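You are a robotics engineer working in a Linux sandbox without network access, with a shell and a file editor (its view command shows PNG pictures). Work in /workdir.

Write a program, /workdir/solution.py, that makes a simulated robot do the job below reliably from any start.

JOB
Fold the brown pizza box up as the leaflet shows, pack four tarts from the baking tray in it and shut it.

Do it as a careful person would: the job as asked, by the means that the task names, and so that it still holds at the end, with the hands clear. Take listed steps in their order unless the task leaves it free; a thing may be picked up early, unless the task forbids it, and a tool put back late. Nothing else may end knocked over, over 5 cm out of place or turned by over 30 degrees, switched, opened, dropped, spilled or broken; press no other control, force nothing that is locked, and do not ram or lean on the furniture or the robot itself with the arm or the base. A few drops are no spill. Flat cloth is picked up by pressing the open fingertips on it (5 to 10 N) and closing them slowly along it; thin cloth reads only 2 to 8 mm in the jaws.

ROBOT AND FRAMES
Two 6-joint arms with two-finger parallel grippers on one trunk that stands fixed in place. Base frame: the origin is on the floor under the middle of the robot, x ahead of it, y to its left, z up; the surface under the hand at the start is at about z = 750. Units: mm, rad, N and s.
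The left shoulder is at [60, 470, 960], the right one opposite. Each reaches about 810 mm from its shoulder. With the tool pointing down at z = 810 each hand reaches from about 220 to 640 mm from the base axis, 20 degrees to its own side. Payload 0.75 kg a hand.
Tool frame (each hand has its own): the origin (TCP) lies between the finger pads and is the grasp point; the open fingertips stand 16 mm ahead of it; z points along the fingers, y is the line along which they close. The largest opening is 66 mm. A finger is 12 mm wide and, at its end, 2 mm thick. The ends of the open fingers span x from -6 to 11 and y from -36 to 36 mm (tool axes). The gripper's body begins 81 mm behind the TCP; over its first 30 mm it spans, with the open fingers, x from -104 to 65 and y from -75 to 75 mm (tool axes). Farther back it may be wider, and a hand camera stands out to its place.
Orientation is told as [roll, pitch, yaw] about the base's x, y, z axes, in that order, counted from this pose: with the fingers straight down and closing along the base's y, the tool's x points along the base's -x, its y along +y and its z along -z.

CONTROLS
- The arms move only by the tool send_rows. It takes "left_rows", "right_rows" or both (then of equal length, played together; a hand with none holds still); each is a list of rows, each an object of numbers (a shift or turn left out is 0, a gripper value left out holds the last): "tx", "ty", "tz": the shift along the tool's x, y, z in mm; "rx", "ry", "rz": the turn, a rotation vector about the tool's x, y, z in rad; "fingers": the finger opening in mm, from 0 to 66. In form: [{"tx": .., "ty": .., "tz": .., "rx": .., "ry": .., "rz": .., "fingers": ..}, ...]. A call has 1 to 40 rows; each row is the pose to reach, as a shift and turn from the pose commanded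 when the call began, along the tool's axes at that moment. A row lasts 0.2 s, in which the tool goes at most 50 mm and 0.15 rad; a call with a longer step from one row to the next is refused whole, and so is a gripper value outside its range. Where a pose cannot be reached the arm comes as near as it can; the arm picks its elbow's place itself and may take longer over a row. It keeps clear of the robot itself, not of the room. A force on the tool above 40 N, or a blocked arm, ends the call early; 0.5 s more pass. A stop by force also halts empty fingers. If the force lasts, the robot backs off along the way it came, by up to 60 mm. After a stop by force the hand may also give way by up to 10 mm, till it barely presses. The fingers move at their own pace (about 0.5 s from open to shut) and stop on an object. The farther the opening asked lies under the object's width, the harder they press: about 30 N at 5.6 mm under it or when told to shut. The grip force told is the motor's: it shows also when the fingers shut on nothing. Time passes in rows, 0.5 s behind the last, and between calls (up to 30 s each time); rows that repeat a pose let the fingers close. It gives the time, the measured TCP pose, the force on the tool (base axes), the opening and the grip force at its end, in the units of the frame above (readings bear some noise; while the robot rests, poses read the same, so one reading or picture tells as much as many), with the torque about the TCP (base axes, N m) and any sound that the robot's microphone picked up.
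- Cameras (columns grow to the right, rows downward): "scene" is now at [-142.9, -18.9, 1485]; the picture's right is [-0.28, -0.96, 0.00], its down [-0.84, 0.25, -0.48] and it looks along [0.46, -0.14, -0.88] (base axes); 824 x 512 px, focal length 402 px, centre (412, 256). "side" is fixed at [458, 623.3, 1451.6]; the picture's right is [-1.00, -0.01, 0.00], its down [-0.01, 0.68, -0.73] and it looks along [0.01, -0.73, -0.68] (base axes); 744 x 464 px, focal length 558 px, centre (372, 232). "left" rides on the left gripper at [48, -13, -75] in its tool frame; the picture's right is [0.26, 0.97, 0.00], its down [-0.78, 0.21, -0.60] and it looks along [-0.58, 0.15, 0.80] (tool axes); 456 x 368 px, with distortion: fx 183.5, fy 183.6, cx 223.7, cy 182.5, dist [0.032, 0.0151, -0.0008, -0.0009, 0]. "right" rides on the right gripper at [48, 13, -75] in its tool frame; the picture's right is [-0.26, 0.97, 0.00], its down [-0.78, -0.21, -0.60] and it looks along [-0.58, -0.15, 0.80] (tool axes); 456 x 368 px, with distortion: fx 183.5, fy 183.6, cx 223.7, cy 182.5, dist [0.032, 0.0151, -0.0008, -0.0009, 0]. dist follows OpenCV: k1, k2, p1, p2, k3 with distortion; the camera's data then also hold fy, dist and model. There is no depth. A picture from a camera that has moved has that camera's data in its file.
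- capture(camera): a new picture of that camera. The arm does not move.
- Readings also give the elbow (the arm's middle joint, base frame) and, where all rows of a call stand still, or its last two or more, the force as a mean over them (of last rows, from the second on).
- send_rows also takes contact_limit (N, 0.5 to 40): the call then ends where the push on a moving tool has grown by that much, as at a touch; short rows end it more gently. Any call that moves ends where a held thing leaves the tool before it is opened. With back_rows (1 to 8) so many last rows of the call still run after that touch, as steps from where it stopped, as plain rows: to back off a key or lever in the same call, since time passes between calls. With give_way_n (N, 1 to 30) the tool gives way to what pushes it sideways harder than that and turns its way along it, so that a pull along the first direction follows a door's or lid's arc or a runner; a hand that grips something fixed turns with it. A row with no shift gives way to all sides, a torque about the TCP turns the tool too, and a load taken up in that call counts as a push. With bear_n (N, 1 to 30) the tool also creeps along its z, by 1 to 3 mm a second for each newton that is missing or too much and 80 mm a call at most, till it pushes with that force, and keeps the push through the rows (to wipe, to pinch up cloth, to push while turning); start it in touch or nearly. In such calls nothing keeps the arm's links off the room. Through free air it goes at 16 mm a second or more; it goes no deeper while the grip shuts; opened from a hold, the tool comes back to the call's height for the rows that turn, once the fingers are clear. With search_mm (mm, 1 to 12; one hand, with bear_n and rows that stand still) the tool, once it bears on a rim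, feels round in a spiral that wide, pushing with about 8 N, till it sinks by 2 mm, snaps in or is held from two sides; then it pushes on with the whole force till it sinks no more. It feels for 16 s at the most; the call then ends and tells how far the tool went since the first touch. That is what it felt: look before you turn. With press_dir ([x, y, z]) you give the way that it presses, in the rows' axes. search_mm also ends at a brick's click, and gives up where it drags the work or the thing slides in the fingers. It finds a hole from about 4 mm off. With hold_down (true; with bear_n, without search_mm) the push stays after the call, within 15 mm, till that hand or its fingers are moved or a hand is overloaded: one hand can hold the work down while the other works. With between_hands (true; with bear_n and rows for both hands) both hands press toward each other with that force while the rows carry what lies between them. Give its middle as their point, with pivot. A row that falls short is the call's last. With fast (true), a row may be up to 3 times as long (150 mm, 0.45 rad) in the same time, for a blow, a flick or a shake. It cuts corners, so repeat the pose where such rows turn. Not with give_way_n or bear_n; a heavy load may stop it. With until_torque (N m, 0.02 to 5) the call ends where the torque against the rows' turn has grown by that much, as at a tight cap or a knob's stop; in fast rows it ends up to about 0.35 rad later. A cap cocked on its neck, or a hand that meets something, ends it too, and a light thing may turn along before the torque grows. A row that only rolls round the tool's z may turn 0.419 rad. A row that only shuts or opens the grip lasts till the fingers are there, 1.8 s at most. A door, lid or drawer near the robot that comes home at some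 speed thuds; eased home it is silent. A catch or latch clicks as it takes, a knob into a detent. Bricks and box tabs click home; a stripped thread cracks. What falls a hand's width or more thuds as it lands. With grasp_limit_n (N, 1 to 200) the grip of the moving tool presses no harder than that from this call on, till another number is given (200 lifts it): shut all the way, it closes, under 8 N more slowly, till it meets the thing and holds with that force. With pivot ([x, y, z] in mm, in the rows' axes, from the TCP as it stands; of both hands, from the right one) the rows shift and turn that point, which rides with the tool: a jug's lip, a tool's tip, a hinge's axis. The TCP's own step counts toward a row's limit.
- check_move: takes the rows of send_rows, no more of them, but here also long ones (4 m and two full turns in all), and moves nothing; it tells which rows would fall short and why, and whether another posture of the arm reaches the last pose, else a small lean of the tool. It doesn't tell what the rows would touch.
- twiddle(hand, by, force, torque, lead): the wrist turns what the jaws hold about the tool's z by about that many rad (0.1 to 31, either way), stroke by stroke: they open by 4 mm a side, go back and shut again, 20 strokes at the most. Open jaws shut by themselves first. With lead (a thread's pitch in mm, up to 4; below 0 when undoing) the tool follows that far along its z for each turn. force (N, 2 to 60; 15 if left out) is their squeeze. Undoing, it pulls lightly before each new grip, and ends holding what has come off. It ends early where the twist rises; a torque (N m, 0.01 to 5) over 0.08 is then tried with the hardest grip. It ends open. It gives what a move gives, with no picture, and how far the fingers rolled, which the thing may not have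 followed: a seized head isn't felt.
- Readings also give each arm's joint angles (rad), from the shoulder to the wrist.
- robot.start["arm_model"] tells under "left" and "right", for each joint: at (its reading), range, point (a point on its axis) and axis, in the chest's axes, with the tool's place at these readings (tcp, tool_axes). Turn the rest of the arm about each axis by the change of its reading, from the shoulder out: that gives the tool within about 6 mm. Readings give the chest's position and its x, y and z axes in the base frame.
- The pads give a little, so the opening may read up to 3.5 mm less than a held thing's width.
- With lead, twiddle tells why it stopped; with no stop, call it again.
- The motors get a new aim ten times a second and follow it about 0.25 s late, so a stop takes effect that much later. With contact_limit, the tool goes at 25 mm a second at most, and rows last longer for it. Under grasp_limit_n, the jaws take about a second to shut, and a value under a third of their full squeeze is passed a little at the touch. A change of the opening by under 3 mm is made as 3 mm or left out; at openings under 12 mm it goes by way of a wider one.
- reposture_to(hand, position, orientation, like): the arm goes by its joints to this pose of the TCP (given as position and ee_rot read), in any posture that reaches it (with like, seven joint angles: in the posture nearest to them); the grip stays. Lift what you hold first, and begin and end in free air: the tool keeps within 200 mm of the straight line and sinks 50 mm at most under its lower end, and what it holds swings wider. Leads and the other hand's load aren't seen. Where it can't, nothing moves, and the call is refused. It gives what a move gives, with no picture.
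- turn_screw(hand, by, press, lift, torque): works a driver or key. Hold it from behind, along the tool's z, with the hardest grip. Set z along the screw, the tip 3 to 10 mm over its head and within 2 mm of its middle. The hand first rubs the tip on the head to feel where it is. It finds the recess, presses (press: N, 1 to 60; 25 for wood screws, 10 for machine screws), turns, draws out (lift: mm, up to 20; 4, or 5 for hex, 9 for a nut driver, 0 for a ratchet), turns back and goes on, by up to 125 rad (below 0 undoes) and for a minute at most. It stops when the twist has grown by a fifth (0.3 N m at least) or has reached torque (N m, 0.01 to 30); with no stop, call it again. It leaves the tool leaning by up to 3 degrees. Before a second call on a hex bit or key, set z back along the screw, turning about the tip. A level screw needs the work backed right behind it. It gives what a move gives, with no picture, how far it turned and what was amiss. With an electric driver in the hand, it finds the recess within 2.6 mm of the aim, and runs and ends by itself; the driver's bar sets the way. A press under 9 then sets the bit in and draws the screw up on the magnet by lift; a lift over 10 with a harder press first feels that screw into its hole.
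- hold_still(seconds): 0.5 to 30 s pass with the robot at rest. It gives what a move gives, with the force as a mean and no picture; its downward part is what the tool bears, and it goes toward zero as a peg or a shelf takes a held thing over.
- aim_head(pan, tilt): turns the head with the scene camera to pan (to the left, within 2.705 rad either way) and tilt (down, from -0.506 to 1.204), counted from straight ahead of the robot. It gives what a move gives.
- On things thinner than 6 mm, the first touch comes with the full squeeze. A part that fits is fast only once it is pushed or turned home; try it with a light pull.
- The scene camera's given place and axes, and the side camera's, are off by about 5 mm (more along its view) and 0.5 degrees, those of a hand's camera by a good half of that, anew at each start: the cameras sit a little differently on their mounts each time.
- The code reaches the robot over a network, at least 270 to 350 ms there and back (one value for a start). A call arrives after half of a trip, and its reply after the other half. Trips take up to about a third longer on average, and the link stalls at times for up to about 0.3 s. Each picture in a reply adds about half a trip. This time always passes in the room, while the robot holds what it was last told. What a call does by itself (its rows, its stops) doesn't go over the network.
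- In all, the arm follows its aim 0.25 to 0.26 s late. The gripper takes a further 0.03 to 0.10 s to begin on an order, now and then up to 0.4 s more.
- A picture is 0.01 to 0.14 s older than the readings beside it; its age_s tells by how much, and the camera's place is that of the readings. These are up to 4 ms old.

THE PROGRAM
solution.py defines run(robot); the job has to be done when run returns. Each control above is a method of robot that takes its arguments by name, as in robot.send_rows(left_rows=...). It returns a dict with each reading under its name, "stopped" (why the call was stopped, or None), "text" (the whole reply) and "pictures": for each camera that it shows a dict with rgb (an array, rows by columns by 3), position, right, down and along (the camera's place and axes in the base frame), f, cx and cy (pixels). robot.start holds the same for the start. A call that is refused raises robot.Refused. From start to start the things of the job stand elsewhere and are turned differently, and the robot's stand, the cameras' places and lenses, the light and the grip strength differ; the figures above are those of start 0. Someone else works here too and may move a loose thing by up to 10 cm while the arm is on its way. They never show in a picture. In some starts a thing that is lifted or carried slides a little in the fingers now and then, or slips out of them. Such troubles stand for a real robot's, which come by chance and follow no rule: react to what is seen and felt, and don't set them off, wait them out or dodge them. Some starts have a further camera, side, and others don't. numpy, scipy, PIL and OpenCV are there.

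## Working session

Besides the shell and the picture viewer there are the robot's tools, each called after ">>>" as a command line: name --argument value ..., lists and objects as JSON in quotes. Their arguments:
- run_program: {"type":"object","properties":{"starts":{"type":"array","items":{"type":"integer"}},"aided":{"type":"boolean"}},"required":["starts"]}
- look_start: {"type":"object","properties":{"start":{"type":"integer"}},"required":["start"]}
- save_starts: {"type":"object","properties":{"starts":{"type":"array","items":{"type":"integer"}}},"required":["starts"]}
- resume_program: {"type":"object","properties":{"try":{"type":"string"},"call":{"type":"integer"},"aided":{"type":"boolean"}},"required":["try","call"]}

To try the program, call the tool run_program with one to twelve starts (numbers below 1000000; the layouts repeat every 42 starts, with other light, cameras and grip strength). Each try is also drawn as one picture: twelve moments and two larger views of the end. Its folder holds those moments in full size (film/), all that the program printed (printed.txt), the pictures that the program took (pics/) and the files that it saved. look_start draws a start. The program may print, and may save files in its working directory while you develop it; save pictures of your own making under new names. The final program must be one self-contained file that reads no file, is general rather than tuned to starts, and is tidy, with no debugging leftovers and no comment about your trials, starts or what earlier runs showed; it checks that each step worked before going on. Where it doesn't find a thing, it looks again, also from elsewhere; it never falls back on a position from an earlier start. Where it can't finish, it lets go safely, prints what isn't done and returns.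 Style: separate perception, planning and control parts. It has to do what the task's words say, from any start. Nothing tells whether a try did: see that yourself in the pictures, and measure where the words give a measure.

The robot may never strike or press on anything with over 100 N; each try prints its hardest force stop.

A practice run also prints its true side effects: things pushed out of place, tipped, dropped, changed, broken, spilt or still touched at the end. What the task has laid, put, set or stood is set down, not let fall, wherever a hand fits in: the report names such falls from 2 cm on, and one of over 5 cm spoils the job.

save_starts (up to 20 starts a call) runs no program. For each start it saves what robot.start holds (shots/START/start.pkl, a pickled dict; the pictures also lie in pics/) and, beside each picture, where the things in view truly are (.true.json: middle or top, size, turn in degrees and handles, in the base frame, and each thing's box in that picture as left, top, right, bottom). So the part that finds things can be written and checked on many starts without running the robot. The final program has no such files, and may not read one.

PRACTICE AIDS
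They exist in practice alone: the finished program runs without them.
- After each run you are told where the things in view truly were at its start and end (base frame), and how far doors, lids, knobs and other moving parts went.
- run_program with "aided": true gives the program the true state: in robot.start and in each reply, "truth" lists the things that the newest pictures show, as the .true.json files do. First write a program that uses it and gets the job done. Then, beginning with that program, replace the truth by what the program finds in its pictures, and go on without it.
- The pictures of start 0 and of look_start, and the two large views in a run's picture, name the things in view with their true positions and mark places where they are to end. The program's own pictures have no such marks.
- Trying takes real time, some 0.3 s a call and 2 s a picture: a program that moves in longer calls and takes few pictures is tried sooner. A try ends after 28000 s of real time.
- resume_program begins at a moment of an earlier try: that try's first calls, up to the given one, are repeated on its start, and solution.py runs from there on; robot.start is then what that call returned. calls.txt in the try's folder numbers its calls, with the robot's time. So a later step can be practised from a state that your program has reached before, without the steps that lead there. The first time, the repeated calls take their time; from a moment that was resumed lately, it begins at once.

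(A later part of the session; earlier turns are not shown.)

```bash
s=s.replace("        self.sent, self.in_step, self.other = None, False, None\n","        self.sent, self.in_step, self.other = None, False, None\n        self.box, self.clicked, self.laden = None, False, False\n")
s=s.replace('''    def picture(self):''','''    def camera(self):
        return self.calibration.tool(self.joints()) @ self.calibration.mount

    def bearing(self, point):
        return math.degrees(math.atan2(*(point - self.chain.shoulder)[1::-1]))

    def picture(self):''')
s=s.replace('''        away = tip[:2, 3] - self.chain.shoulder[:2]
        bearing = math.atan2(away[1], away[0])
''','''        bearing = math.radians(self.bearing(tip[:3, 3]))
''')
s=s.replace('''            if np.linalg.norm((self.tip() - step.tip)[:3, 3]) < slack:
                return True
            self.true_up()
            self.follow([step] * 2)
        return False
''','''            if np.linalg.norm((self.tip() - self.box @ step.tip)[:3, 3]) < slack:
                break
            self.true_up()
            self.work([step] * 2)
''').replace('till the tips are there; False if never.','till the tips are there.')
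s=s.replace('''    def send(self, rows, options):''','''    def work(self, steps, **options):
        """Runs steps that are given in the frame of the box, as this arm's camera last saw it."""
        self.follow([step._replace(tip=self.box @ step.tip, push=self.box[:3, :3] @ step.push) for step in steps],
                    **options)

    def send(self, rows, options):''')
s=s.replace("print('   STOP', reason[:90], self.reading('force'))","print('   STOP', self.robot.n, reason[:70], self.reading('force'))  #D")
s=s.replace("            print('   resync', self.reply['stopped'], self.reading('force'), np.round((self.read_pose() - self.sent)[:3, 3], 1))\n","")
s=s.replace("if 'left the tool' not in reason:","if self.laden or 'left the tool' not in reason:")
open('src/e_arm.py','w').write(s)

s=open('src/c_see.py').read()
s=s.replace("'seen_at shape information matched missed'","'seen_at shape information matched missed surprise'")
s=s.replace("int((~matched & ~hidden).sum()))","int((~matched & ~hidden).sum()), change[:6] @ prior[:6, :6] @ change[:6])")
open('src/c_see.py','w').write(s)
EOF
cat > src/f_job.py <<'EOF'


# ==========================================================================
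# Control: keeping track of the things on the table
# ==========================================================================

class Bench:
    """What is known of the table, the box and the tarts, and the moves and looks that keep it up to date."""
    HEAD_POSES = ((0.0, 0.92), (-0.35, 1.05), (0.35, 1.05))

    def __init__(self, robot):
        self.robot = robot
        self.right, self.left = Arm(robot, 'right'), Arm(robot, 'left')
        self.right.other, self.left.other = self.left, self.right
        self.box, self.shape, self.guesses = shift(420, -240, TABLE), Shape(), [{}]
        self.edge, self.tarts, self.tray_places, self.packed = None, [], [], []

    @property
    def folds(self):
        return self.shape.folds

    def angle(self, *names):
        return sum(self.folds.get(name, 0.0) for name in names)

    def level_box(self):
        return shift(*self.box[:3, 3]) @ turn(z=heading(self.box))

    def lid_stands(self):
        return any(folds.get('back', 0) > 15 for folds in [self.folds] + self.guesses)

    def expect(self, guesses):
        """Notes the folds that the coming action may leave; the next look finds out which it did."""
        self.guesses = list(guesses)

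    def move(self, arm, tip, fingers=OPEN):
        """Travels to a tip frame of the base frame, over the lid's top where the lid is in the way."""
        def raised(frame):
            frame = shift(z=max(TABLE + OVER_LID - frame[2, 3], 0)) @ frame
            upright = shift(*frame[:3, 3]) @ turn(z=heading(frame @ DOWN)) @ DOWN
            choices = (blend(frame, upright, share) for share in (0, 0.3, 0.6, 1))
            return next((choice for choice in choices if arm.room([choice]) > 0.1), upright)

        ends = [arm.tip(arm.aim), tip]
        if self.lid_stands() and min(apply(inv(self.box), end[:3, 3])[1] for end in ends) < -40:
            for frame in map(raised, ends):
                if min(np.abs(untwist(inv(end) @ frame)).max() for end in ends) > 3:
                    arm.travel(frame, fingers)
        arm.travel(tip, fingers)

    def park(self, arm):
        tip = arm.tip(arm.aim)
        lifted = shift(z=TABLE + 130 - tip[2, 3]) @ tip
        if tip[2, 3] < TABLE + 120 and arm.room([lifted]) > 0:
            arm.travel(lifted)
        if np.abs(untwist(inv(tip) @ PARKS[arm.name])).max() > 10:
            self.move(arm, PARKS[arm.name])

    def let_go(self, arm):
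        """Eases off, opens the fingers a little and backs off along them."""
        tip, width = arm.tip(), min(arm.reading('width') + 22, OPEN)
        arm.laden, arm.trim = False, np.zeros(6)
        if arm.sent is not None and tip[2, 3] < TABLE + OVER_LID - 20:
            away = [step for step in behind(tip, (10, 30, 60)) if arm.solve(step.tip, arm.aim)[1] < 1]
            arm.follow([Step(tip)] * 2 + [Step(tip, width)] * 3 + away)

    def scene_views(self):
        for pan, tilt in self.HEAD_POSES:
            self.robot.aim_head(pan=pan, tilt=tilt)
            yield View(self.robot.capture(camera='scene')['pictures']['scene'])

    def scan(self):
        """Finds the box, the table's edge and the loose tarts from the head."""
        for view in self.scene_views():
            found = [search_box(view, view.frame, self.level_box(), {**self.folds, **guess}, 200, 49)
                     for guess in (self.guesses[0], self.guesses[-1])[:len(self.guesses)]]
            box, score = max(found, key=lambda each: each[1])
            self.tell('scan %.2f' % score, box)  #D
            if score > 0.35:
                self.box, self.edge = box, self.edge or table_edge(view)
                self.note_tarts(view)
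                if self.tarts or self.packed:
                    return
        raise Failure('the box or the tarts were not found')

    def note_tarts(self, view):
        clear = [tart for tart in find_tarts(view, view.frame)
                 if np.abs(apply(inv(self.box), tart)[:2] - (0, -110)).max() > 205]
        self.tarts = clear[:4]

    def match(self, arm, view, box, spread):
        """The best fit of the box to a hand's picture, starting from this frame; None if it is poor."""
        calibration = arm.calibration
        if spread:
            calibration.expect_box(box, spread, spread / 3)
        seen_at, doubt = calibration.predict(arm.joints())
        fits = [fit_box(view, seen_at, inv(calibration.mount), doubt, self.shape.guessing(guess))
                for guess in self.guesses]
        fit = max(filter(None, fits), key=lambda f: (f.matched - 4 * f.missed) / (f.matched + f.missed + 20), default=None)
        return fit if fit and fit.matched >= max(25, 1.3 * fit.missed) and fit.surprise < 60 else None

    def look(self, arm, spread=8.0):
        """Measures the box from where the hand is.  It may have slid by spread since the last look."""
        view = arm.picture()
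        fit = self.match(arm, view, self.box, spread)
        if fit is None:
            found, _ = search_box(view, arm.camera(), self.level_box(), {**self.folds, **self.guesses[-1]}, 126, 35)
            fit = self.match(arm, view, found, 12)
            self.tell('searched', found)  #D
        if fit is None:
            raise Failure('the box is not where it was expected')
        arm.calibration.update(arm.joints(), fit)
        self.box = arm.box = arm.camera() @ arm.calibration.mount @ inv(arm.calibration.mount) @ fit.seen_at
        self.shape, self.guesses = fit.shape, [{}]
        return fit  #D

    def hover(self, arm, place, spread=8.0, fingers=OPEN):
        """Goes to a tip frame of the box frame and looks, again if the box has moved."""
        for _ in range(3):
            self.move(arm, self.box @ place, fingers)
            self.look(arm, spread)
            off = untwist(inv(self.box @ place) @ arm.tip())
            if np.linalg.norm(off[:3]) < 40 and np.linalg.norm(off[3:]) < 12:
                return

    def overview(self, spread=15.0):
        place = HIGH_VIEW if self.lid_stands() else LOW_VIEW
        places = (shift(0, -back) @ place for back in range(0, 200, 40))
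        self.hover(self.right, next((p for p in places if self.right.room([self.box @ p]) > 0), place), spread)

    def survey(self, arm):
        """Views of the box at rest from several sides, which calibrate the arm."""
        spread = 20
        for place in SURVEYS[arm.name]:
            if arm.posture(self.box @ place) is not None:
                self.move(arm, self.box @ place)
                self.look(arm, spread)
                spread = 0

    def clear_hands(self):
        for arm in (self.left, self.right):
            self.let_go(arm)
        for arm in (self.left, self.right):
            self.park(arm)

    def flip_for(self, tips):
        """Which way round the right hand has more room along the tip frames that tips(flipped) gives."""
        return max((False, True), key=lambda flip: min(self.right.room([self.box @ tip for tip in tips(flip)]), 0.5))


# ==========================================================================
# Control: moving the box
# ==========================================================================

def drag(bench, goal):
    """Slides the flat blank with both fingertips pressed on its floor."""
    arm = bench.right
    bench.hover(arm, shift(z=HOVER) @ DRAG_GRIP)
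    start = bench.level_box()
    way = (goal - start)[:2, 3] * 1.1
    shares = [0, *np.linspace(0, 1, int(np.linalg.norm(way) / 12) + 2), 1, 1]
    arm.follow(above(start @ DRAG_GRIP, (40, 15, 5))
               + [Step(shift(*way * share) @ start @ DRAG_GRIP, OPEN, downward(9)) for share in shares]
               + above(shift(*way) @ start @ DRAG_GRIP, (5, 30, 70, 110, 110)))
    bench.box = shift(*way * 0.85) @ start
    bench.overview()


def carry(bench, goal):
    """Slides and turns the box by its raised near side."""
    arm = bench.right
    bench.hover(arm, shift(z=HOVER) @ CARRY_GRIP)
    start = bench.level_box()
    arm.follow(above(start @ CARRY_GRIP, (40, 15, 0, 0), 50.0) + [Step(start @ CARRY_GRIP, 0.0)], grasp_limit_n=200)
    way, angle = (goal - start)[:2, 3], heading(inv(start) @ goal)
    shares = np.linspace(0, 1, int(max(np.linalg.norm(way) / 15, abs(angle) / 4)) + 2)
    bench.box = shift(*way) @ start @ turn(z=angle)
    bench.expect([{'near side': bench.angle('near side')}])
    end = bench.box @ CARRY_GRIP
    arm.follow([Step(shift(*way * share) @ start @ turn(z=angle * share) @ CARRY_GRIP) for share in shares]
               + [Step(end), Step(end, 30.0), Step(end, 30.0)] + above(end, (5, 30)) + above(end, (70, 70), OPEN))
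    bench.overview()


def bring(bench, goal, slack):
    """Brings the box to within slack of a frame on the table."""
    for _ in range(4):
        walled = bench.angle('near side') > 65
        if np.linalg.norm((goal - bench.box)[:2, 3]) < slack and (
                not walled or abs(heading(inv(bench.box) @ goal)) < slack / 3):
            return
        (carry if walled else drag)(bench, goal)
    raise Failure('the box does not slide to its place')


# ==========================================================================
# Control: folding the walls
# ==========================================================================

BEAR, NIP = 16.0, 13.0


def bear(arm, plan, roll):
    """Settles the press straight down and, on a flat flap, rolls till both fingertips bear; returns the roll."""
    rising, level = False, plan.angle >= 10
    push = (arm.box @ plan.crease)[:3, :3] @ (0, -1.5, -BEAR)
    for _ in range(12):
        force, lever = arm.load()
        inward = -plan.sign * lever / (OPEN / 2)
        if force > 6 and not level:
            level = inward > -0.3 and (rising or inward < 0.6)
            rising = inward <= -0.3
            roll += 0 if level else 0.6 if rising else -1.2
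        if not arm.correct_push(push, 3.5) and level:
            break
        arm.work([plan.step(roll, OPEN)])
    return roll


def pinch(bench, plan, goal):
    """One stroke that folds a flap farther."""
    arm, roll = bench.right, -3.0 if plan.angle < 10 else -0.5
    arm.work(plan.near(roll))
    arm.true_up()
    arm.work(plan.land(roll), grasp_limit_n=NIP)
    roll = bear(arm, plan, roll)
    if plan.angle < 40:
        arm.grip([OPEN - 4, plan.nip()])
        bench.tips(plan, 'nip %.1f' % roll)  #D
        plan.anchor(inv(arm.box) @ arm.tip(), arm.reading('width'))
    arm.work(plan.fold(roll, goal), bear_n=BEAR)
    bench.tips(plan, 'swept %.0f' % plan.reached); bench.peek()  #D
    if plan.reached >= goal:
        arm.wait(6)
    arm.work(plan.release())


def crease(bench, name, station):
    """Folds a flap that lies on the table till it rests at its least angle or more."""
    flap, corner = FLAPS[name], 6.0 * (name == 'front wall')

    def plan():
        angle = max(bench.angle(*flap.hinges), 0) + corner
        flipped = bench.flip_for(lambda flip: Pinch(flap.crease, flap.length, flip, angle).rolls())
        return Pinch(flap.crease, flap.length, flipped, angle)

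    for _ in range(9):
        if bench.angle(*flap.hinges) >= flap.least:
            return
        bring(bench, station(), 30 if name == 'near side' else 70)
        bench.hover(bench.right, plan().above(HOVER + 3 * corner))
        stroke, count = plan(), len(flap.hinges)
        eased = {hinge: bench.angle(hinge) - 4 for hinge in ('top', 'inner') if corner}
        bench.expect([eased | dict.fromkeys(flap.hinges, bench.angle(*flap.hinges) / count)])
        pinch(bench, stroke, flap.goal)
        rests = np.linspace(bench.angle(*flap.hinges) / count, rest_after(stroke.reached / count) + 4, 4)
        bench.expect(eased | dict.fromkeys(flap.hinges, rest) for rest in rests)
        bench.overview()
    raise Failure(f'the {name} does not stay up')


def twist_ear(bench, name, goal=150.0):
    """Takes an ear by its faces, twists it past its place, and lets go where it comes to rest."""
    def grip(angle):
        return ear_grip(name, {**bench.folds, name: angle})

    arm, start, rest = bench.right, bench.angle(name), rest_after(goal)
    bench.move(arm, arm.box @ shift(z=45) @ grip(start), 44.0)
    bench.expect({name: angle} for angle in np.linspace(start, rest + 5, 4))
    arm.work(above(grip(start), (20, 5, 0, 0)) + [Step(grip(start), 0.0)], grasp_limit_n=20)
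    arm.work([Step(grip(angle)) for angle in np.linspace(start, goal, 20)[1:]])
    bench.tell('twisted'); bench.peek()  #D
    arm.wait(4)
    arm.work([Step(grip(angle)) for angle in np.linspace(goal, rest, 8)[1:]] + [Step(grip(rest), 24.0)] * 2
             + above(grip(rest), (10,)) + above(grip(rest), (30, 55), OPEN))
    bench.overview()


def pin_down(arm):
    """Pins the box's floor to the table with shut fingertips."""
    arm.travel(arm.box @ shift(z=80) @ PIN, 0.0)
    arm.work(above(PIN, (40, 18, 9, 7)))
    arm.true_up()
    arm.work(above(PIN, (4, 1)) + pressing(PIN, (5, 10, PRESS)))
    for _ in range(4):
        if not arm.correct_push(downward(BEAR), 4):
            break
        arm.work(pressing(PIN, [PRESS]))


def turn_over(bench):
    """While the right hand pins the box, the left raises the front wall and hooks the inner wall down."""
    left, right = bench.left, bench.right
    bench.hover(left, RollOver(bench.folds).approach()[0].tip, 0)
    bench.hover(right, shift(0, -45, 100) @ turn(z=90) @ DOWN)
    pin_down(right)
    bench.look(left)
    plan = RollOver(bench.folds)
    bench.expect([{}, {'front': 60, 'top': 30, 'inner': 75}, {'front': 88, 'top': 50, 'inner': 104}])
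    left.work(plan.approach())
    left.true_up()
    left.work(plan.raise_wall())
    left.hold_to(plan.raise_wall()[-1])
    bench.tell('raised', arm=left); bench.peek('front top inner ffe nfe')  #D
    left.work(plan.turn_over())
    left.follow([Step(left.tip(), 21.0)] * 3)
    bench.tell('hooked', arm=left)  #D
    right.work(above(PIN, (2, 10, 40, 80)))
    bench.peek('front top inner ffe nfe')  #D


def lock_wall(bench):
    """The right hand squeezes the inner wall against the front wall; the left presses its tabs into the slots."""
    left, right = bench.left, bench.right
    right.travel(right.box @ astride(54, 95, 7).tip, 54.0)
    right.work([astride(54, height, 7) for height in (70, 50, 35, 28, 28)])
    right.true_up()
    right.work([astride(width, 28, gap) for width, gap in ((54, 7), (46, 4), (38, 2), (30, 1), (22, 0), (16, 0))]
               + [Step(astride(10, 28).tip, 0.0)] * 2, grasp_limit_n=12)
    left.follow(RollOver.release(left.tip(left.aim)))
    right.work(pressing(astride(10, 28).tip, (4, 8, 8, 8)), grasp_limit_n=7)
    bench.tell('pinched'); bench.peek('front top inner ffe nfe')  #D
    if right.reading('width') > 14:
        raise Failure('the inner wall does not lie against the front wall')
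    unlocked = bench.guesses
    bench.shape, bench.guesses = bench.shape.guessing(WALLS_LOCKED | {'top': 60, 'inner': 120}, 2), [{}]
    bench.look(left)
    bench.expect(unlocked[1:] + [WALLS_LOCKED])
    left.travel(left.box @ shift(z=35) @ RIDGE, 0.0)
    left.work(above(RIDGE, (20, 12, 10, 10)))
    left.true_up()
    left.work(above(RIDGE, (5, 2)))
    right.work(pressing(astride(10, 28).tip, (11, 14, 14)))
    left.clicked = False
    for force in range(6, 35, 4):
        if not left.clicked:
            left.work(pressing(RIDGE, [force] * 3))
            bench.tell('ridge %d' % force, arm=left)  #D
    left.work(pressing(RIDGE, (10, 0)) + above(RIDGE, (10, 30, 60, 90)))
    tip = right.tip()
    right.follow([Step(tip)] * 2 + [Step(tip, 30.0)] * 2 + above(tip, (20, 50, 80), 40.0))
    if not left.clicked:
        raise Failure('the inner wall\'s tabs did not click home')
    bench.shape, bench.guesses = bench.shape.guessing(WALLS_LOCKED, 1), [{}]


# ==========================================================================
# Control: folding the lid
# ==========================================================================

def tip_back(bench):
    """Creases the back wall by tipping the box onto it."""
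    arm = bench.right
    bench.hover(arm, shift(z=60) @ FRONT_GRIP)
    arm.work(above(FRONT_GRIP, (40, 15, 0, 0), 40.0) + [Step(FRONT_GRIP, 0.0)] * 2, grasp_limit_n=18)
    bench.expect({'back': angle, 'lid': -4} for angle in (0, 25, 35, 45))
    arm.work(tipping(np.linspace(0, 96, 19)))
    bench.tell('tipped'); bench.peek('back lid', 'scene')  #D
    arm.wait(4)
    arm.work(tipping(np.linspace(96, 0, 19)) + tipping([0]) + [Step(FRONT_GRIP, 40.0)] * 2
             + above(FRONT_GRIP, (25, 60), OPEN))
    bench.overview()


def hold_box(bench):
    """The left hand takes the box by its near side."""
    arm, shape = bench.left, bench.shape
    bench.hover(arm, shift(0, 40, 70) @ SIDE_GRIP @ shift(z=-40), 12)
    bench.hover(arm, SIDE_GRIP @ shift(z=-60), 0)
    arm.work(behind(SIDE_GRIP, (45, 30, 30), 36.0))
    arm.true_up()
    arm.work(behind(SIDE_GRIP, (15, 5, 0, 0)) + [Step(SIDE_GRIP, 0.0)] * 2, grasp_limit_n=200)
    bench.tell('held', arm=arm)  #D
    bench.shape = shape
    bench.overview(6)


def stand_lid(bench):
    """Takes the lid by its end and bends it up till it stands."""
    def grips(flip, way, radius=-18):
        return [tab_grip('flap', flip, folds, radius) for folds in way]

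    arm = bench.right
    flipped = bench.flip_for(lambda flip: grips(flip, between(bench.folds, LID_BENT, 12)))
    bench.hover(arm, tab_grip('flap', flipped, bench.folds, 85), 3)
    up = grips(flipped, between(bench.folds, LID_BENT, 16))
    down = grips(flipped, between(bench.folds | LID_BENT, LID_STANDING, 8))
    bench.expect([{}, {'back': 40, 'lid': 20}, LID_STANDING])
    arm.work(behind(up[0], (78, 48, 18, 0, 0), OPEN) + [Step(up[0], 0.0)] * 2, grasp_limit_n=15)
    arm.work([Step(tip) for tip in up])
    bench.tell('bent'); bench.peek('back lid')  #D
    arm.wait(4)
    arm.work([Step(tip) for tip in down] + behind(down[-1], (0, 0, 28, 58, 88), OPEN)[:0]
             + [Step(down[-1], OPEN)] * 2 + behind(down[-1], (28, 58, 88)))
    bench.overview(6)


def twist_tab(bench, name):
    """Takes a wing or the flap by its faces, twists it past its place, and lets go where it comes to rest."""
    arm, goal = bench.right, TABS[name].goal
    bent = {name: goal} | (LID_LAID_BACK if name == 'flap' else {})
    flipped = bench.flip_for(lambda flip: [tab_grip(name, flip, folds) for folds in between(bench.folds, bent, 12)])
    bench.hover(arm, tab_grip(name, flipped, bench.folds) @ shift(z=-50), 3)
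    rested = between(bench.folds, bent, 11)[1] | {name: rest_after(goal)}
    out = [tab_grip(name, flipped, folds) for folds in between(bench.folds, bent, 24)]
    back = [tab_grip(name, flipped, folds) for folds in between(bench.folds | bent, rested, 10)]
    bench.expect({name: angle} for angle in (bench.angle(name), 50, rest_after(goal)))
    arm.work(behind(out[0], (40, 30, 30), OPEN))
    arm.true_up()
    arm.work(behind(out[0], (15, 0, 0)) + [Step(out[0], 0.0)] * 2, grasp_limit_n=22)
    arm.work([Step(tip) for tip in out + out[-1:]])
    bench.tell('twisted'); bench.peek('back lid flap fw nw')  #D
    arm.wait(4)
    arm.work([Step(tip) for tip in back] + behind(back[-1], (0, 0), 30.0) + behind(back[-1], (12, 25))
             + behind(back[-1], (45,), OPEN))
    bench.overview(6)


# ==========================================================================
# Control: the tarts
# ==========================================================================

TART_GRIP_FORCE = 4.0


def pick(bench, arm, tart, lean):
    """Finds a tart near where it was seen and takes it up."""
    def grip():
        return tart_grip(tart, arm.bearing(tart), lean)

    for height in (100, 50, 50):
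        bench.move(arm, grip() @ shift(z=-height))
        view = arm.picture()
        seen = [each for each in find_tarts(view, arm.camera()) if not in_box(bench.box, each)]
        near = min(seen, key=lambda each: np.linalg.norm(each - tart), default=None)
        if near is None or np.linalg.norm(near - tart) > 45:
            raise Failure('a tart is not where it was seen')
        last, tart = tart, fit_tart(view, arm.camera(), near)
        bench.tell_tart(arm, near, tart)  #D
        if tart is None:
            raise Failure('a tart\'s rim is unclear')
        if height < 100 and np.linalg.norm(tart - last) < 12:
            break
    arm.follow(behind(grip(), (35, 24, 24)))
    arm.true_up()
    arm.follow(behind(grip(), (12, 3, 0, 0)))
    arm.grip([0.0] * 3, grasp_limit_n=TART_GRIP_FORCE)
    bench.tell('gripped', arm=arm)  #D
    if not 1.4 * TART_RADIUS < arm.reading('width') < 2.3 * TART_RADIUS:
        raise Failure('the fingers missed a tart')
    arm.laden = True
    arm.follow(above(grip(), (5, 15, TABLE + TART_CARRIED - tart[2])))


def put(arm, way):
    """Carries the tart through these tip frames, sets it down at the last and leaves it."""
    steps = [step for a, b in zip([arm.tip(arm.aim)] + way, way[:-1]) for step in straight(a, b)]
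    arm.follow(steps + straight(way[-2], shift(z=8) @ way[-1], pace=10) + above(way[-1], (8, 8)))
    if arm.reading('width') < 1.4 * TART_RADIUS:
        raise Failure('a tart slipped from the fingers')
    arm.true_up()
    arm.follow(above(way[-1], (4, 1, 0, 0)))
    arm.laden, width = False, min(arm.reading('width') + 12, OPEN)
    arm.follow(behind(way[-1], (0, 0, 0), width) + behind(way[-1], (8, 20, 45, 80)))


def hand_over(bench, tart):
    """The left hand brings a tart to where the right one reaches it."""
    left, right = bench.left, bench.right

    def reaches(arm, middle, lean):
        grip = tart_grip(middle, arm.bearing(middle), lean)
        return arm.room([grip, grip @ shift(z=-100), shift(z=35) @ grip]) > 0.1

    places = [place for place in handover_places(bench.box, bench.edge, bench.tray_places, bench.tarts)
              if np.linalg.norm((place - right.chain.shoulder)[:2]) < RIGHT_REACH - 20]
    choices = ((lean, place) for lean in (25, 35, 12) if reaches(left, tart, lean)
               for place in places[:12] if reaches(left, place, lean))
    lean, place = next(choices, (None, None))
    if place is None:
        raise Failure('a tart is out of reach')
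    pick(bench, left, tart, lean)
    end = tart_grip(place, left.bearing(place), lean)
    put(left, [shift(z=TABLE + TART_CARRIED - place[2]) @ end, end])
    bench.park(left)
    return place


def pack(bench, tart):
    """The right hand sets a tart in the box and checks that it is there."""
    arm = bench.right
    x, y = free_place(bench.packed)
    yaw = 45 if x < 0 or y > 0 else 135
    pick(bench, arm, tart, 0)
    way = [tart_grip(middle, yaw) for middle in ((x, 150, TART_CARRIED), (x, 135, TART_OVER_WALL),
                                                 (x, min(y, 45), TART_OVER_WALL), (x, y, TART_IN_BOX))]
    put(arm, [arm.box @ tip for tip in way])
    count_packed(bench)


def count_packed(bench):
    """Looks into the box, which also refreshes its place."""
    arm = bench.right
    bench.hover(arm, PACKING_VIEW)
    view = arm.picture()
    tarts = [tart for tart in find_tarts(view, arm.camera()) if in_box(arm.box, tart)]
    bench.packed = [apply(inv(arm.box), tart) for tart in tarts]
    bench.tell_packed()  #D


RIGHT_REACH = 580.0
PACKING_VIEW = shift(0, 10, 150) @ turn(z=-90) @ DOWN


# ==========================================================================
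# Control: shutting
# ==========================================================================

def shut_lid(bench):
    """The right hand levers the lid down while the left one stops the box and then guides the flap in."""
    left, right = bench.left, bench.right
    shape = bench.shape
    bench.hover(left, horn(150, 90).tip, 10, 0.0)
    left.work([horn(125, 60), horn(110, 38), horn(104, 32), horn(104, 32)])
    left.true_up()
    left.work([horn(y, 32) for y in (99, 95, 93, 93)])
    bench.shape = shape
    bench.overview(6)
    flipped = bench.flip_for(lambda flip: [step.tip for step in lowering(flip, bench.folds)])
    steps = lowering(flipped, bench.folds)
    bench.move(right, right.box @ shift(0, -55, 60) @ steps[0].tip)
    right.work([Step(shift(0, -5 - 0.8 * rise, rise) @ steps[0].tip) for rise in (40, 20, 0, 0)])
    right.true_up()
    sprung = [{'back': 46, 'lid': 40}, {'back': 60, 'lid': 55}, {'back': 80, 'lid': 70}]
    bench.expect(sprung)
    right.work(steps)
    bench.tell('lowered'); bench.peek('back lid flap fw nw', 'left')  #D
    left.work([horn(102, 32), horn(120, 38), horn(145, 60), horn(150, 90), horn(150, 90)])
    bench.expect([HALF_SHUT])
    bench.look(left, 5)
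    bench.expect(sprung + [SHUT])
    height = apply(panel_frames(bench.folds)['flap'], (0, -350, 0))[2] - 6
    left.work([horn(y, height) for y in (135, 120, 112, 112)])
    left.true_up()
    left.work(guiding(height))
    bench.tell('guided', arm=left); bench.peek('back lid flap fw nw', 'left')  #D
    right.work(lid_press(flipped, 76, 4) + lid_press(flipped, 80, 6) + lid_press(flipped, 82, 9) * 2)
    bench.tell('tucked'); bench.peek('back lid flap fw nw', 'left')  #D
    left.work([horn(y, z) for y, z in ((78, 57), (84, 59), (95, 62), (120, 75), (150, 90))])
    right.work(lid_press(flipped, 86, 5) + lid_press(flipped, 90, 6) + lid_press(flipped, 90, 9) * 2)
    bench.tell('home')  #D
    end = on_lid(flipped, 90, 90, 18, 0)
    right.work([Step(shift(0, y, z) @ end) for y, z in ((0, 3), (-3, 10), (-12, 30), (-30, 70), (-40, 120))])
    right.wait(5)
    bench.look(left, 5)


# ==========================================================================
# The job
# ==========================================================================

def repeat(action, done, trouble, times=3):
    for _ in range(times):
        if done():
            return
        action()
    if not done():
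        raise Failure(trouble)


def find_things(bench):
    for arm in (bench.left, bench.right):
        bench.park(arm)
    bench.scan()
    bench.survey(bench.right)


def fold_sides(bench):
    crease(bench, 'near side', lambda: first_station(bench.box, bench.edge))
    bring(bench, folding_station(bench.edge, bench.tarts), 25)
    crease(bench, 'far side', lambda: folding_station(bench.edge, bench.tarts))


def fold_ears(bench):
    def twist(name):
        bring(bench, folding_station(bench.edge, bench.tarts), 50)
        twist_ear(bench, name)

    for ear in EARS:
        repeat(lambda: twist(ear), lambda: bench.angle(ear) > 72, f'the {ear} does not stay in')


def crease_front(bench):
    for name in ('inner wall', 'front wall'):
        crease(bench, name, lambda: folding_station(bench.edge, bench.tarts))


def roll_front(bench):
    bring(bench, shared_station(bench.edge, bench.tarts), 15)
    bench.survey(bench.left)
    turn_over(bench)
    lock_wall(bench)
    bench.park(bench.left)
    bench.overview()


def raise_back(bench):
    def tip():
        bring(bench, shared_station(bench.edge, bench.tarts), 25)
        tip_back(bench)

    repeat(tip, lambda: bench.angle('back') > 22, 'the back wall does not stay up')


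def fold_lid(bench):
    bring(bench, shared_station(bench.edge, bench.tarts), 25)
    hold_box(bench)
    repeat(lambda: stand_lid(bench), lambda: bench.angle('back', 'lid') > 68, 'the lid does not stand')
    for name, tab in TABS.items():
        repeat(lambda: twist_tab(bench, name), lambda: bench.angle(name) > tab.least, f'the {name} does not stay in')
    bench.let_go(bench.left)
    bench.park(bench.left)


def pack_tarts(bench):
    left, right = bench.left, bench.right
    count_packed(bench)
    for _ in range(8):
        if len(bench.packed) >= 4:
            return
        bench.park(right)
        for view in bench.scene_views():
            bench.note_tarts(view)
            if len(bench.tarts) + len(bench.packed) >= 4:
                break
        if not bench.tarts:
            raise Failure('no more tarts were found')
        bench.tray_places = bench.tray_places or bench.tarts
        tart = min(bench.tarts, key=lambda each: np.linalg.norm(each - right.chain.shoulder))
        if np.linalg.norm((tart - right.chain.shoulder)[:2]) > RIGHT_REACH:
            tart = hand_over(bench, tart)
        pack(bench, tart)
    raise Failure('the tarts do not stay in the box')


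def shut_box(bench):
    def shut():
        bring(bench, shared_station(bench.edge, bench.tarts or bench.tray_places), 25)
        shut_lid(bench)

    repeat(shut, lambda: bench.angle('back', 'lid') > 174, 'the lid does not stay shut')
    for arm in (bench.left, bench.right):
        bench.park(arm)


STAGES = [('finding the box', find_things), ('folding the sides', fold_sides), ('folding the ears', fold_ears),
          ('creasing the front wall', crease_front), ('rolling the front wall over', roll_front),
          ('raising the back wall', raise_back), ('folding the lid', fold_lid),
          ('packing the tarts', pack_tarts), ('shutting the box', shut_box)]
TRIES = 4


def carry_out(bench, stage):
    """Does one stage; after a trouble it lets go, looks afresh and goes on.  Returns the last trouble, if any."""
    trouble = None
    for _ in range(TRIES):
        try:
            if trouble:
                bench.clear_hands()
                bench.scan()
                bench.overview(20)
            return stage(bench)
        except (Failure, bench.robot.Refused) as error:
            trouble = error
            bench.tell_trouble(error)  #D
    return trouble


def run(robot):
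    bench = Bench(robot)
    for number, (_, stage) in enumerate(STAGES):
        trouble = carry_out(bench, stage)
        if trouble:
            carry_out(bench, Bench.clear_hands)
            print(f'Stopped because {trouble}. Not done: ' + ', '.join(name for name, _ in STAGES[number:]) + '.')
            return
    print('The box is folded, packed with four tarts and shut.')
EOF
sed -i 's/arm.camera() @ arm.calibration.mount @ inv(arm.calibration.mount) @ fit.seen_at/arm.camera() @ fit.seen_at/; s/ + behind(down\[-1\], (0, 0, 28, 58, 88), OPEN)\[:0\]//' src/f_job.py
```

```text
(no output)
```

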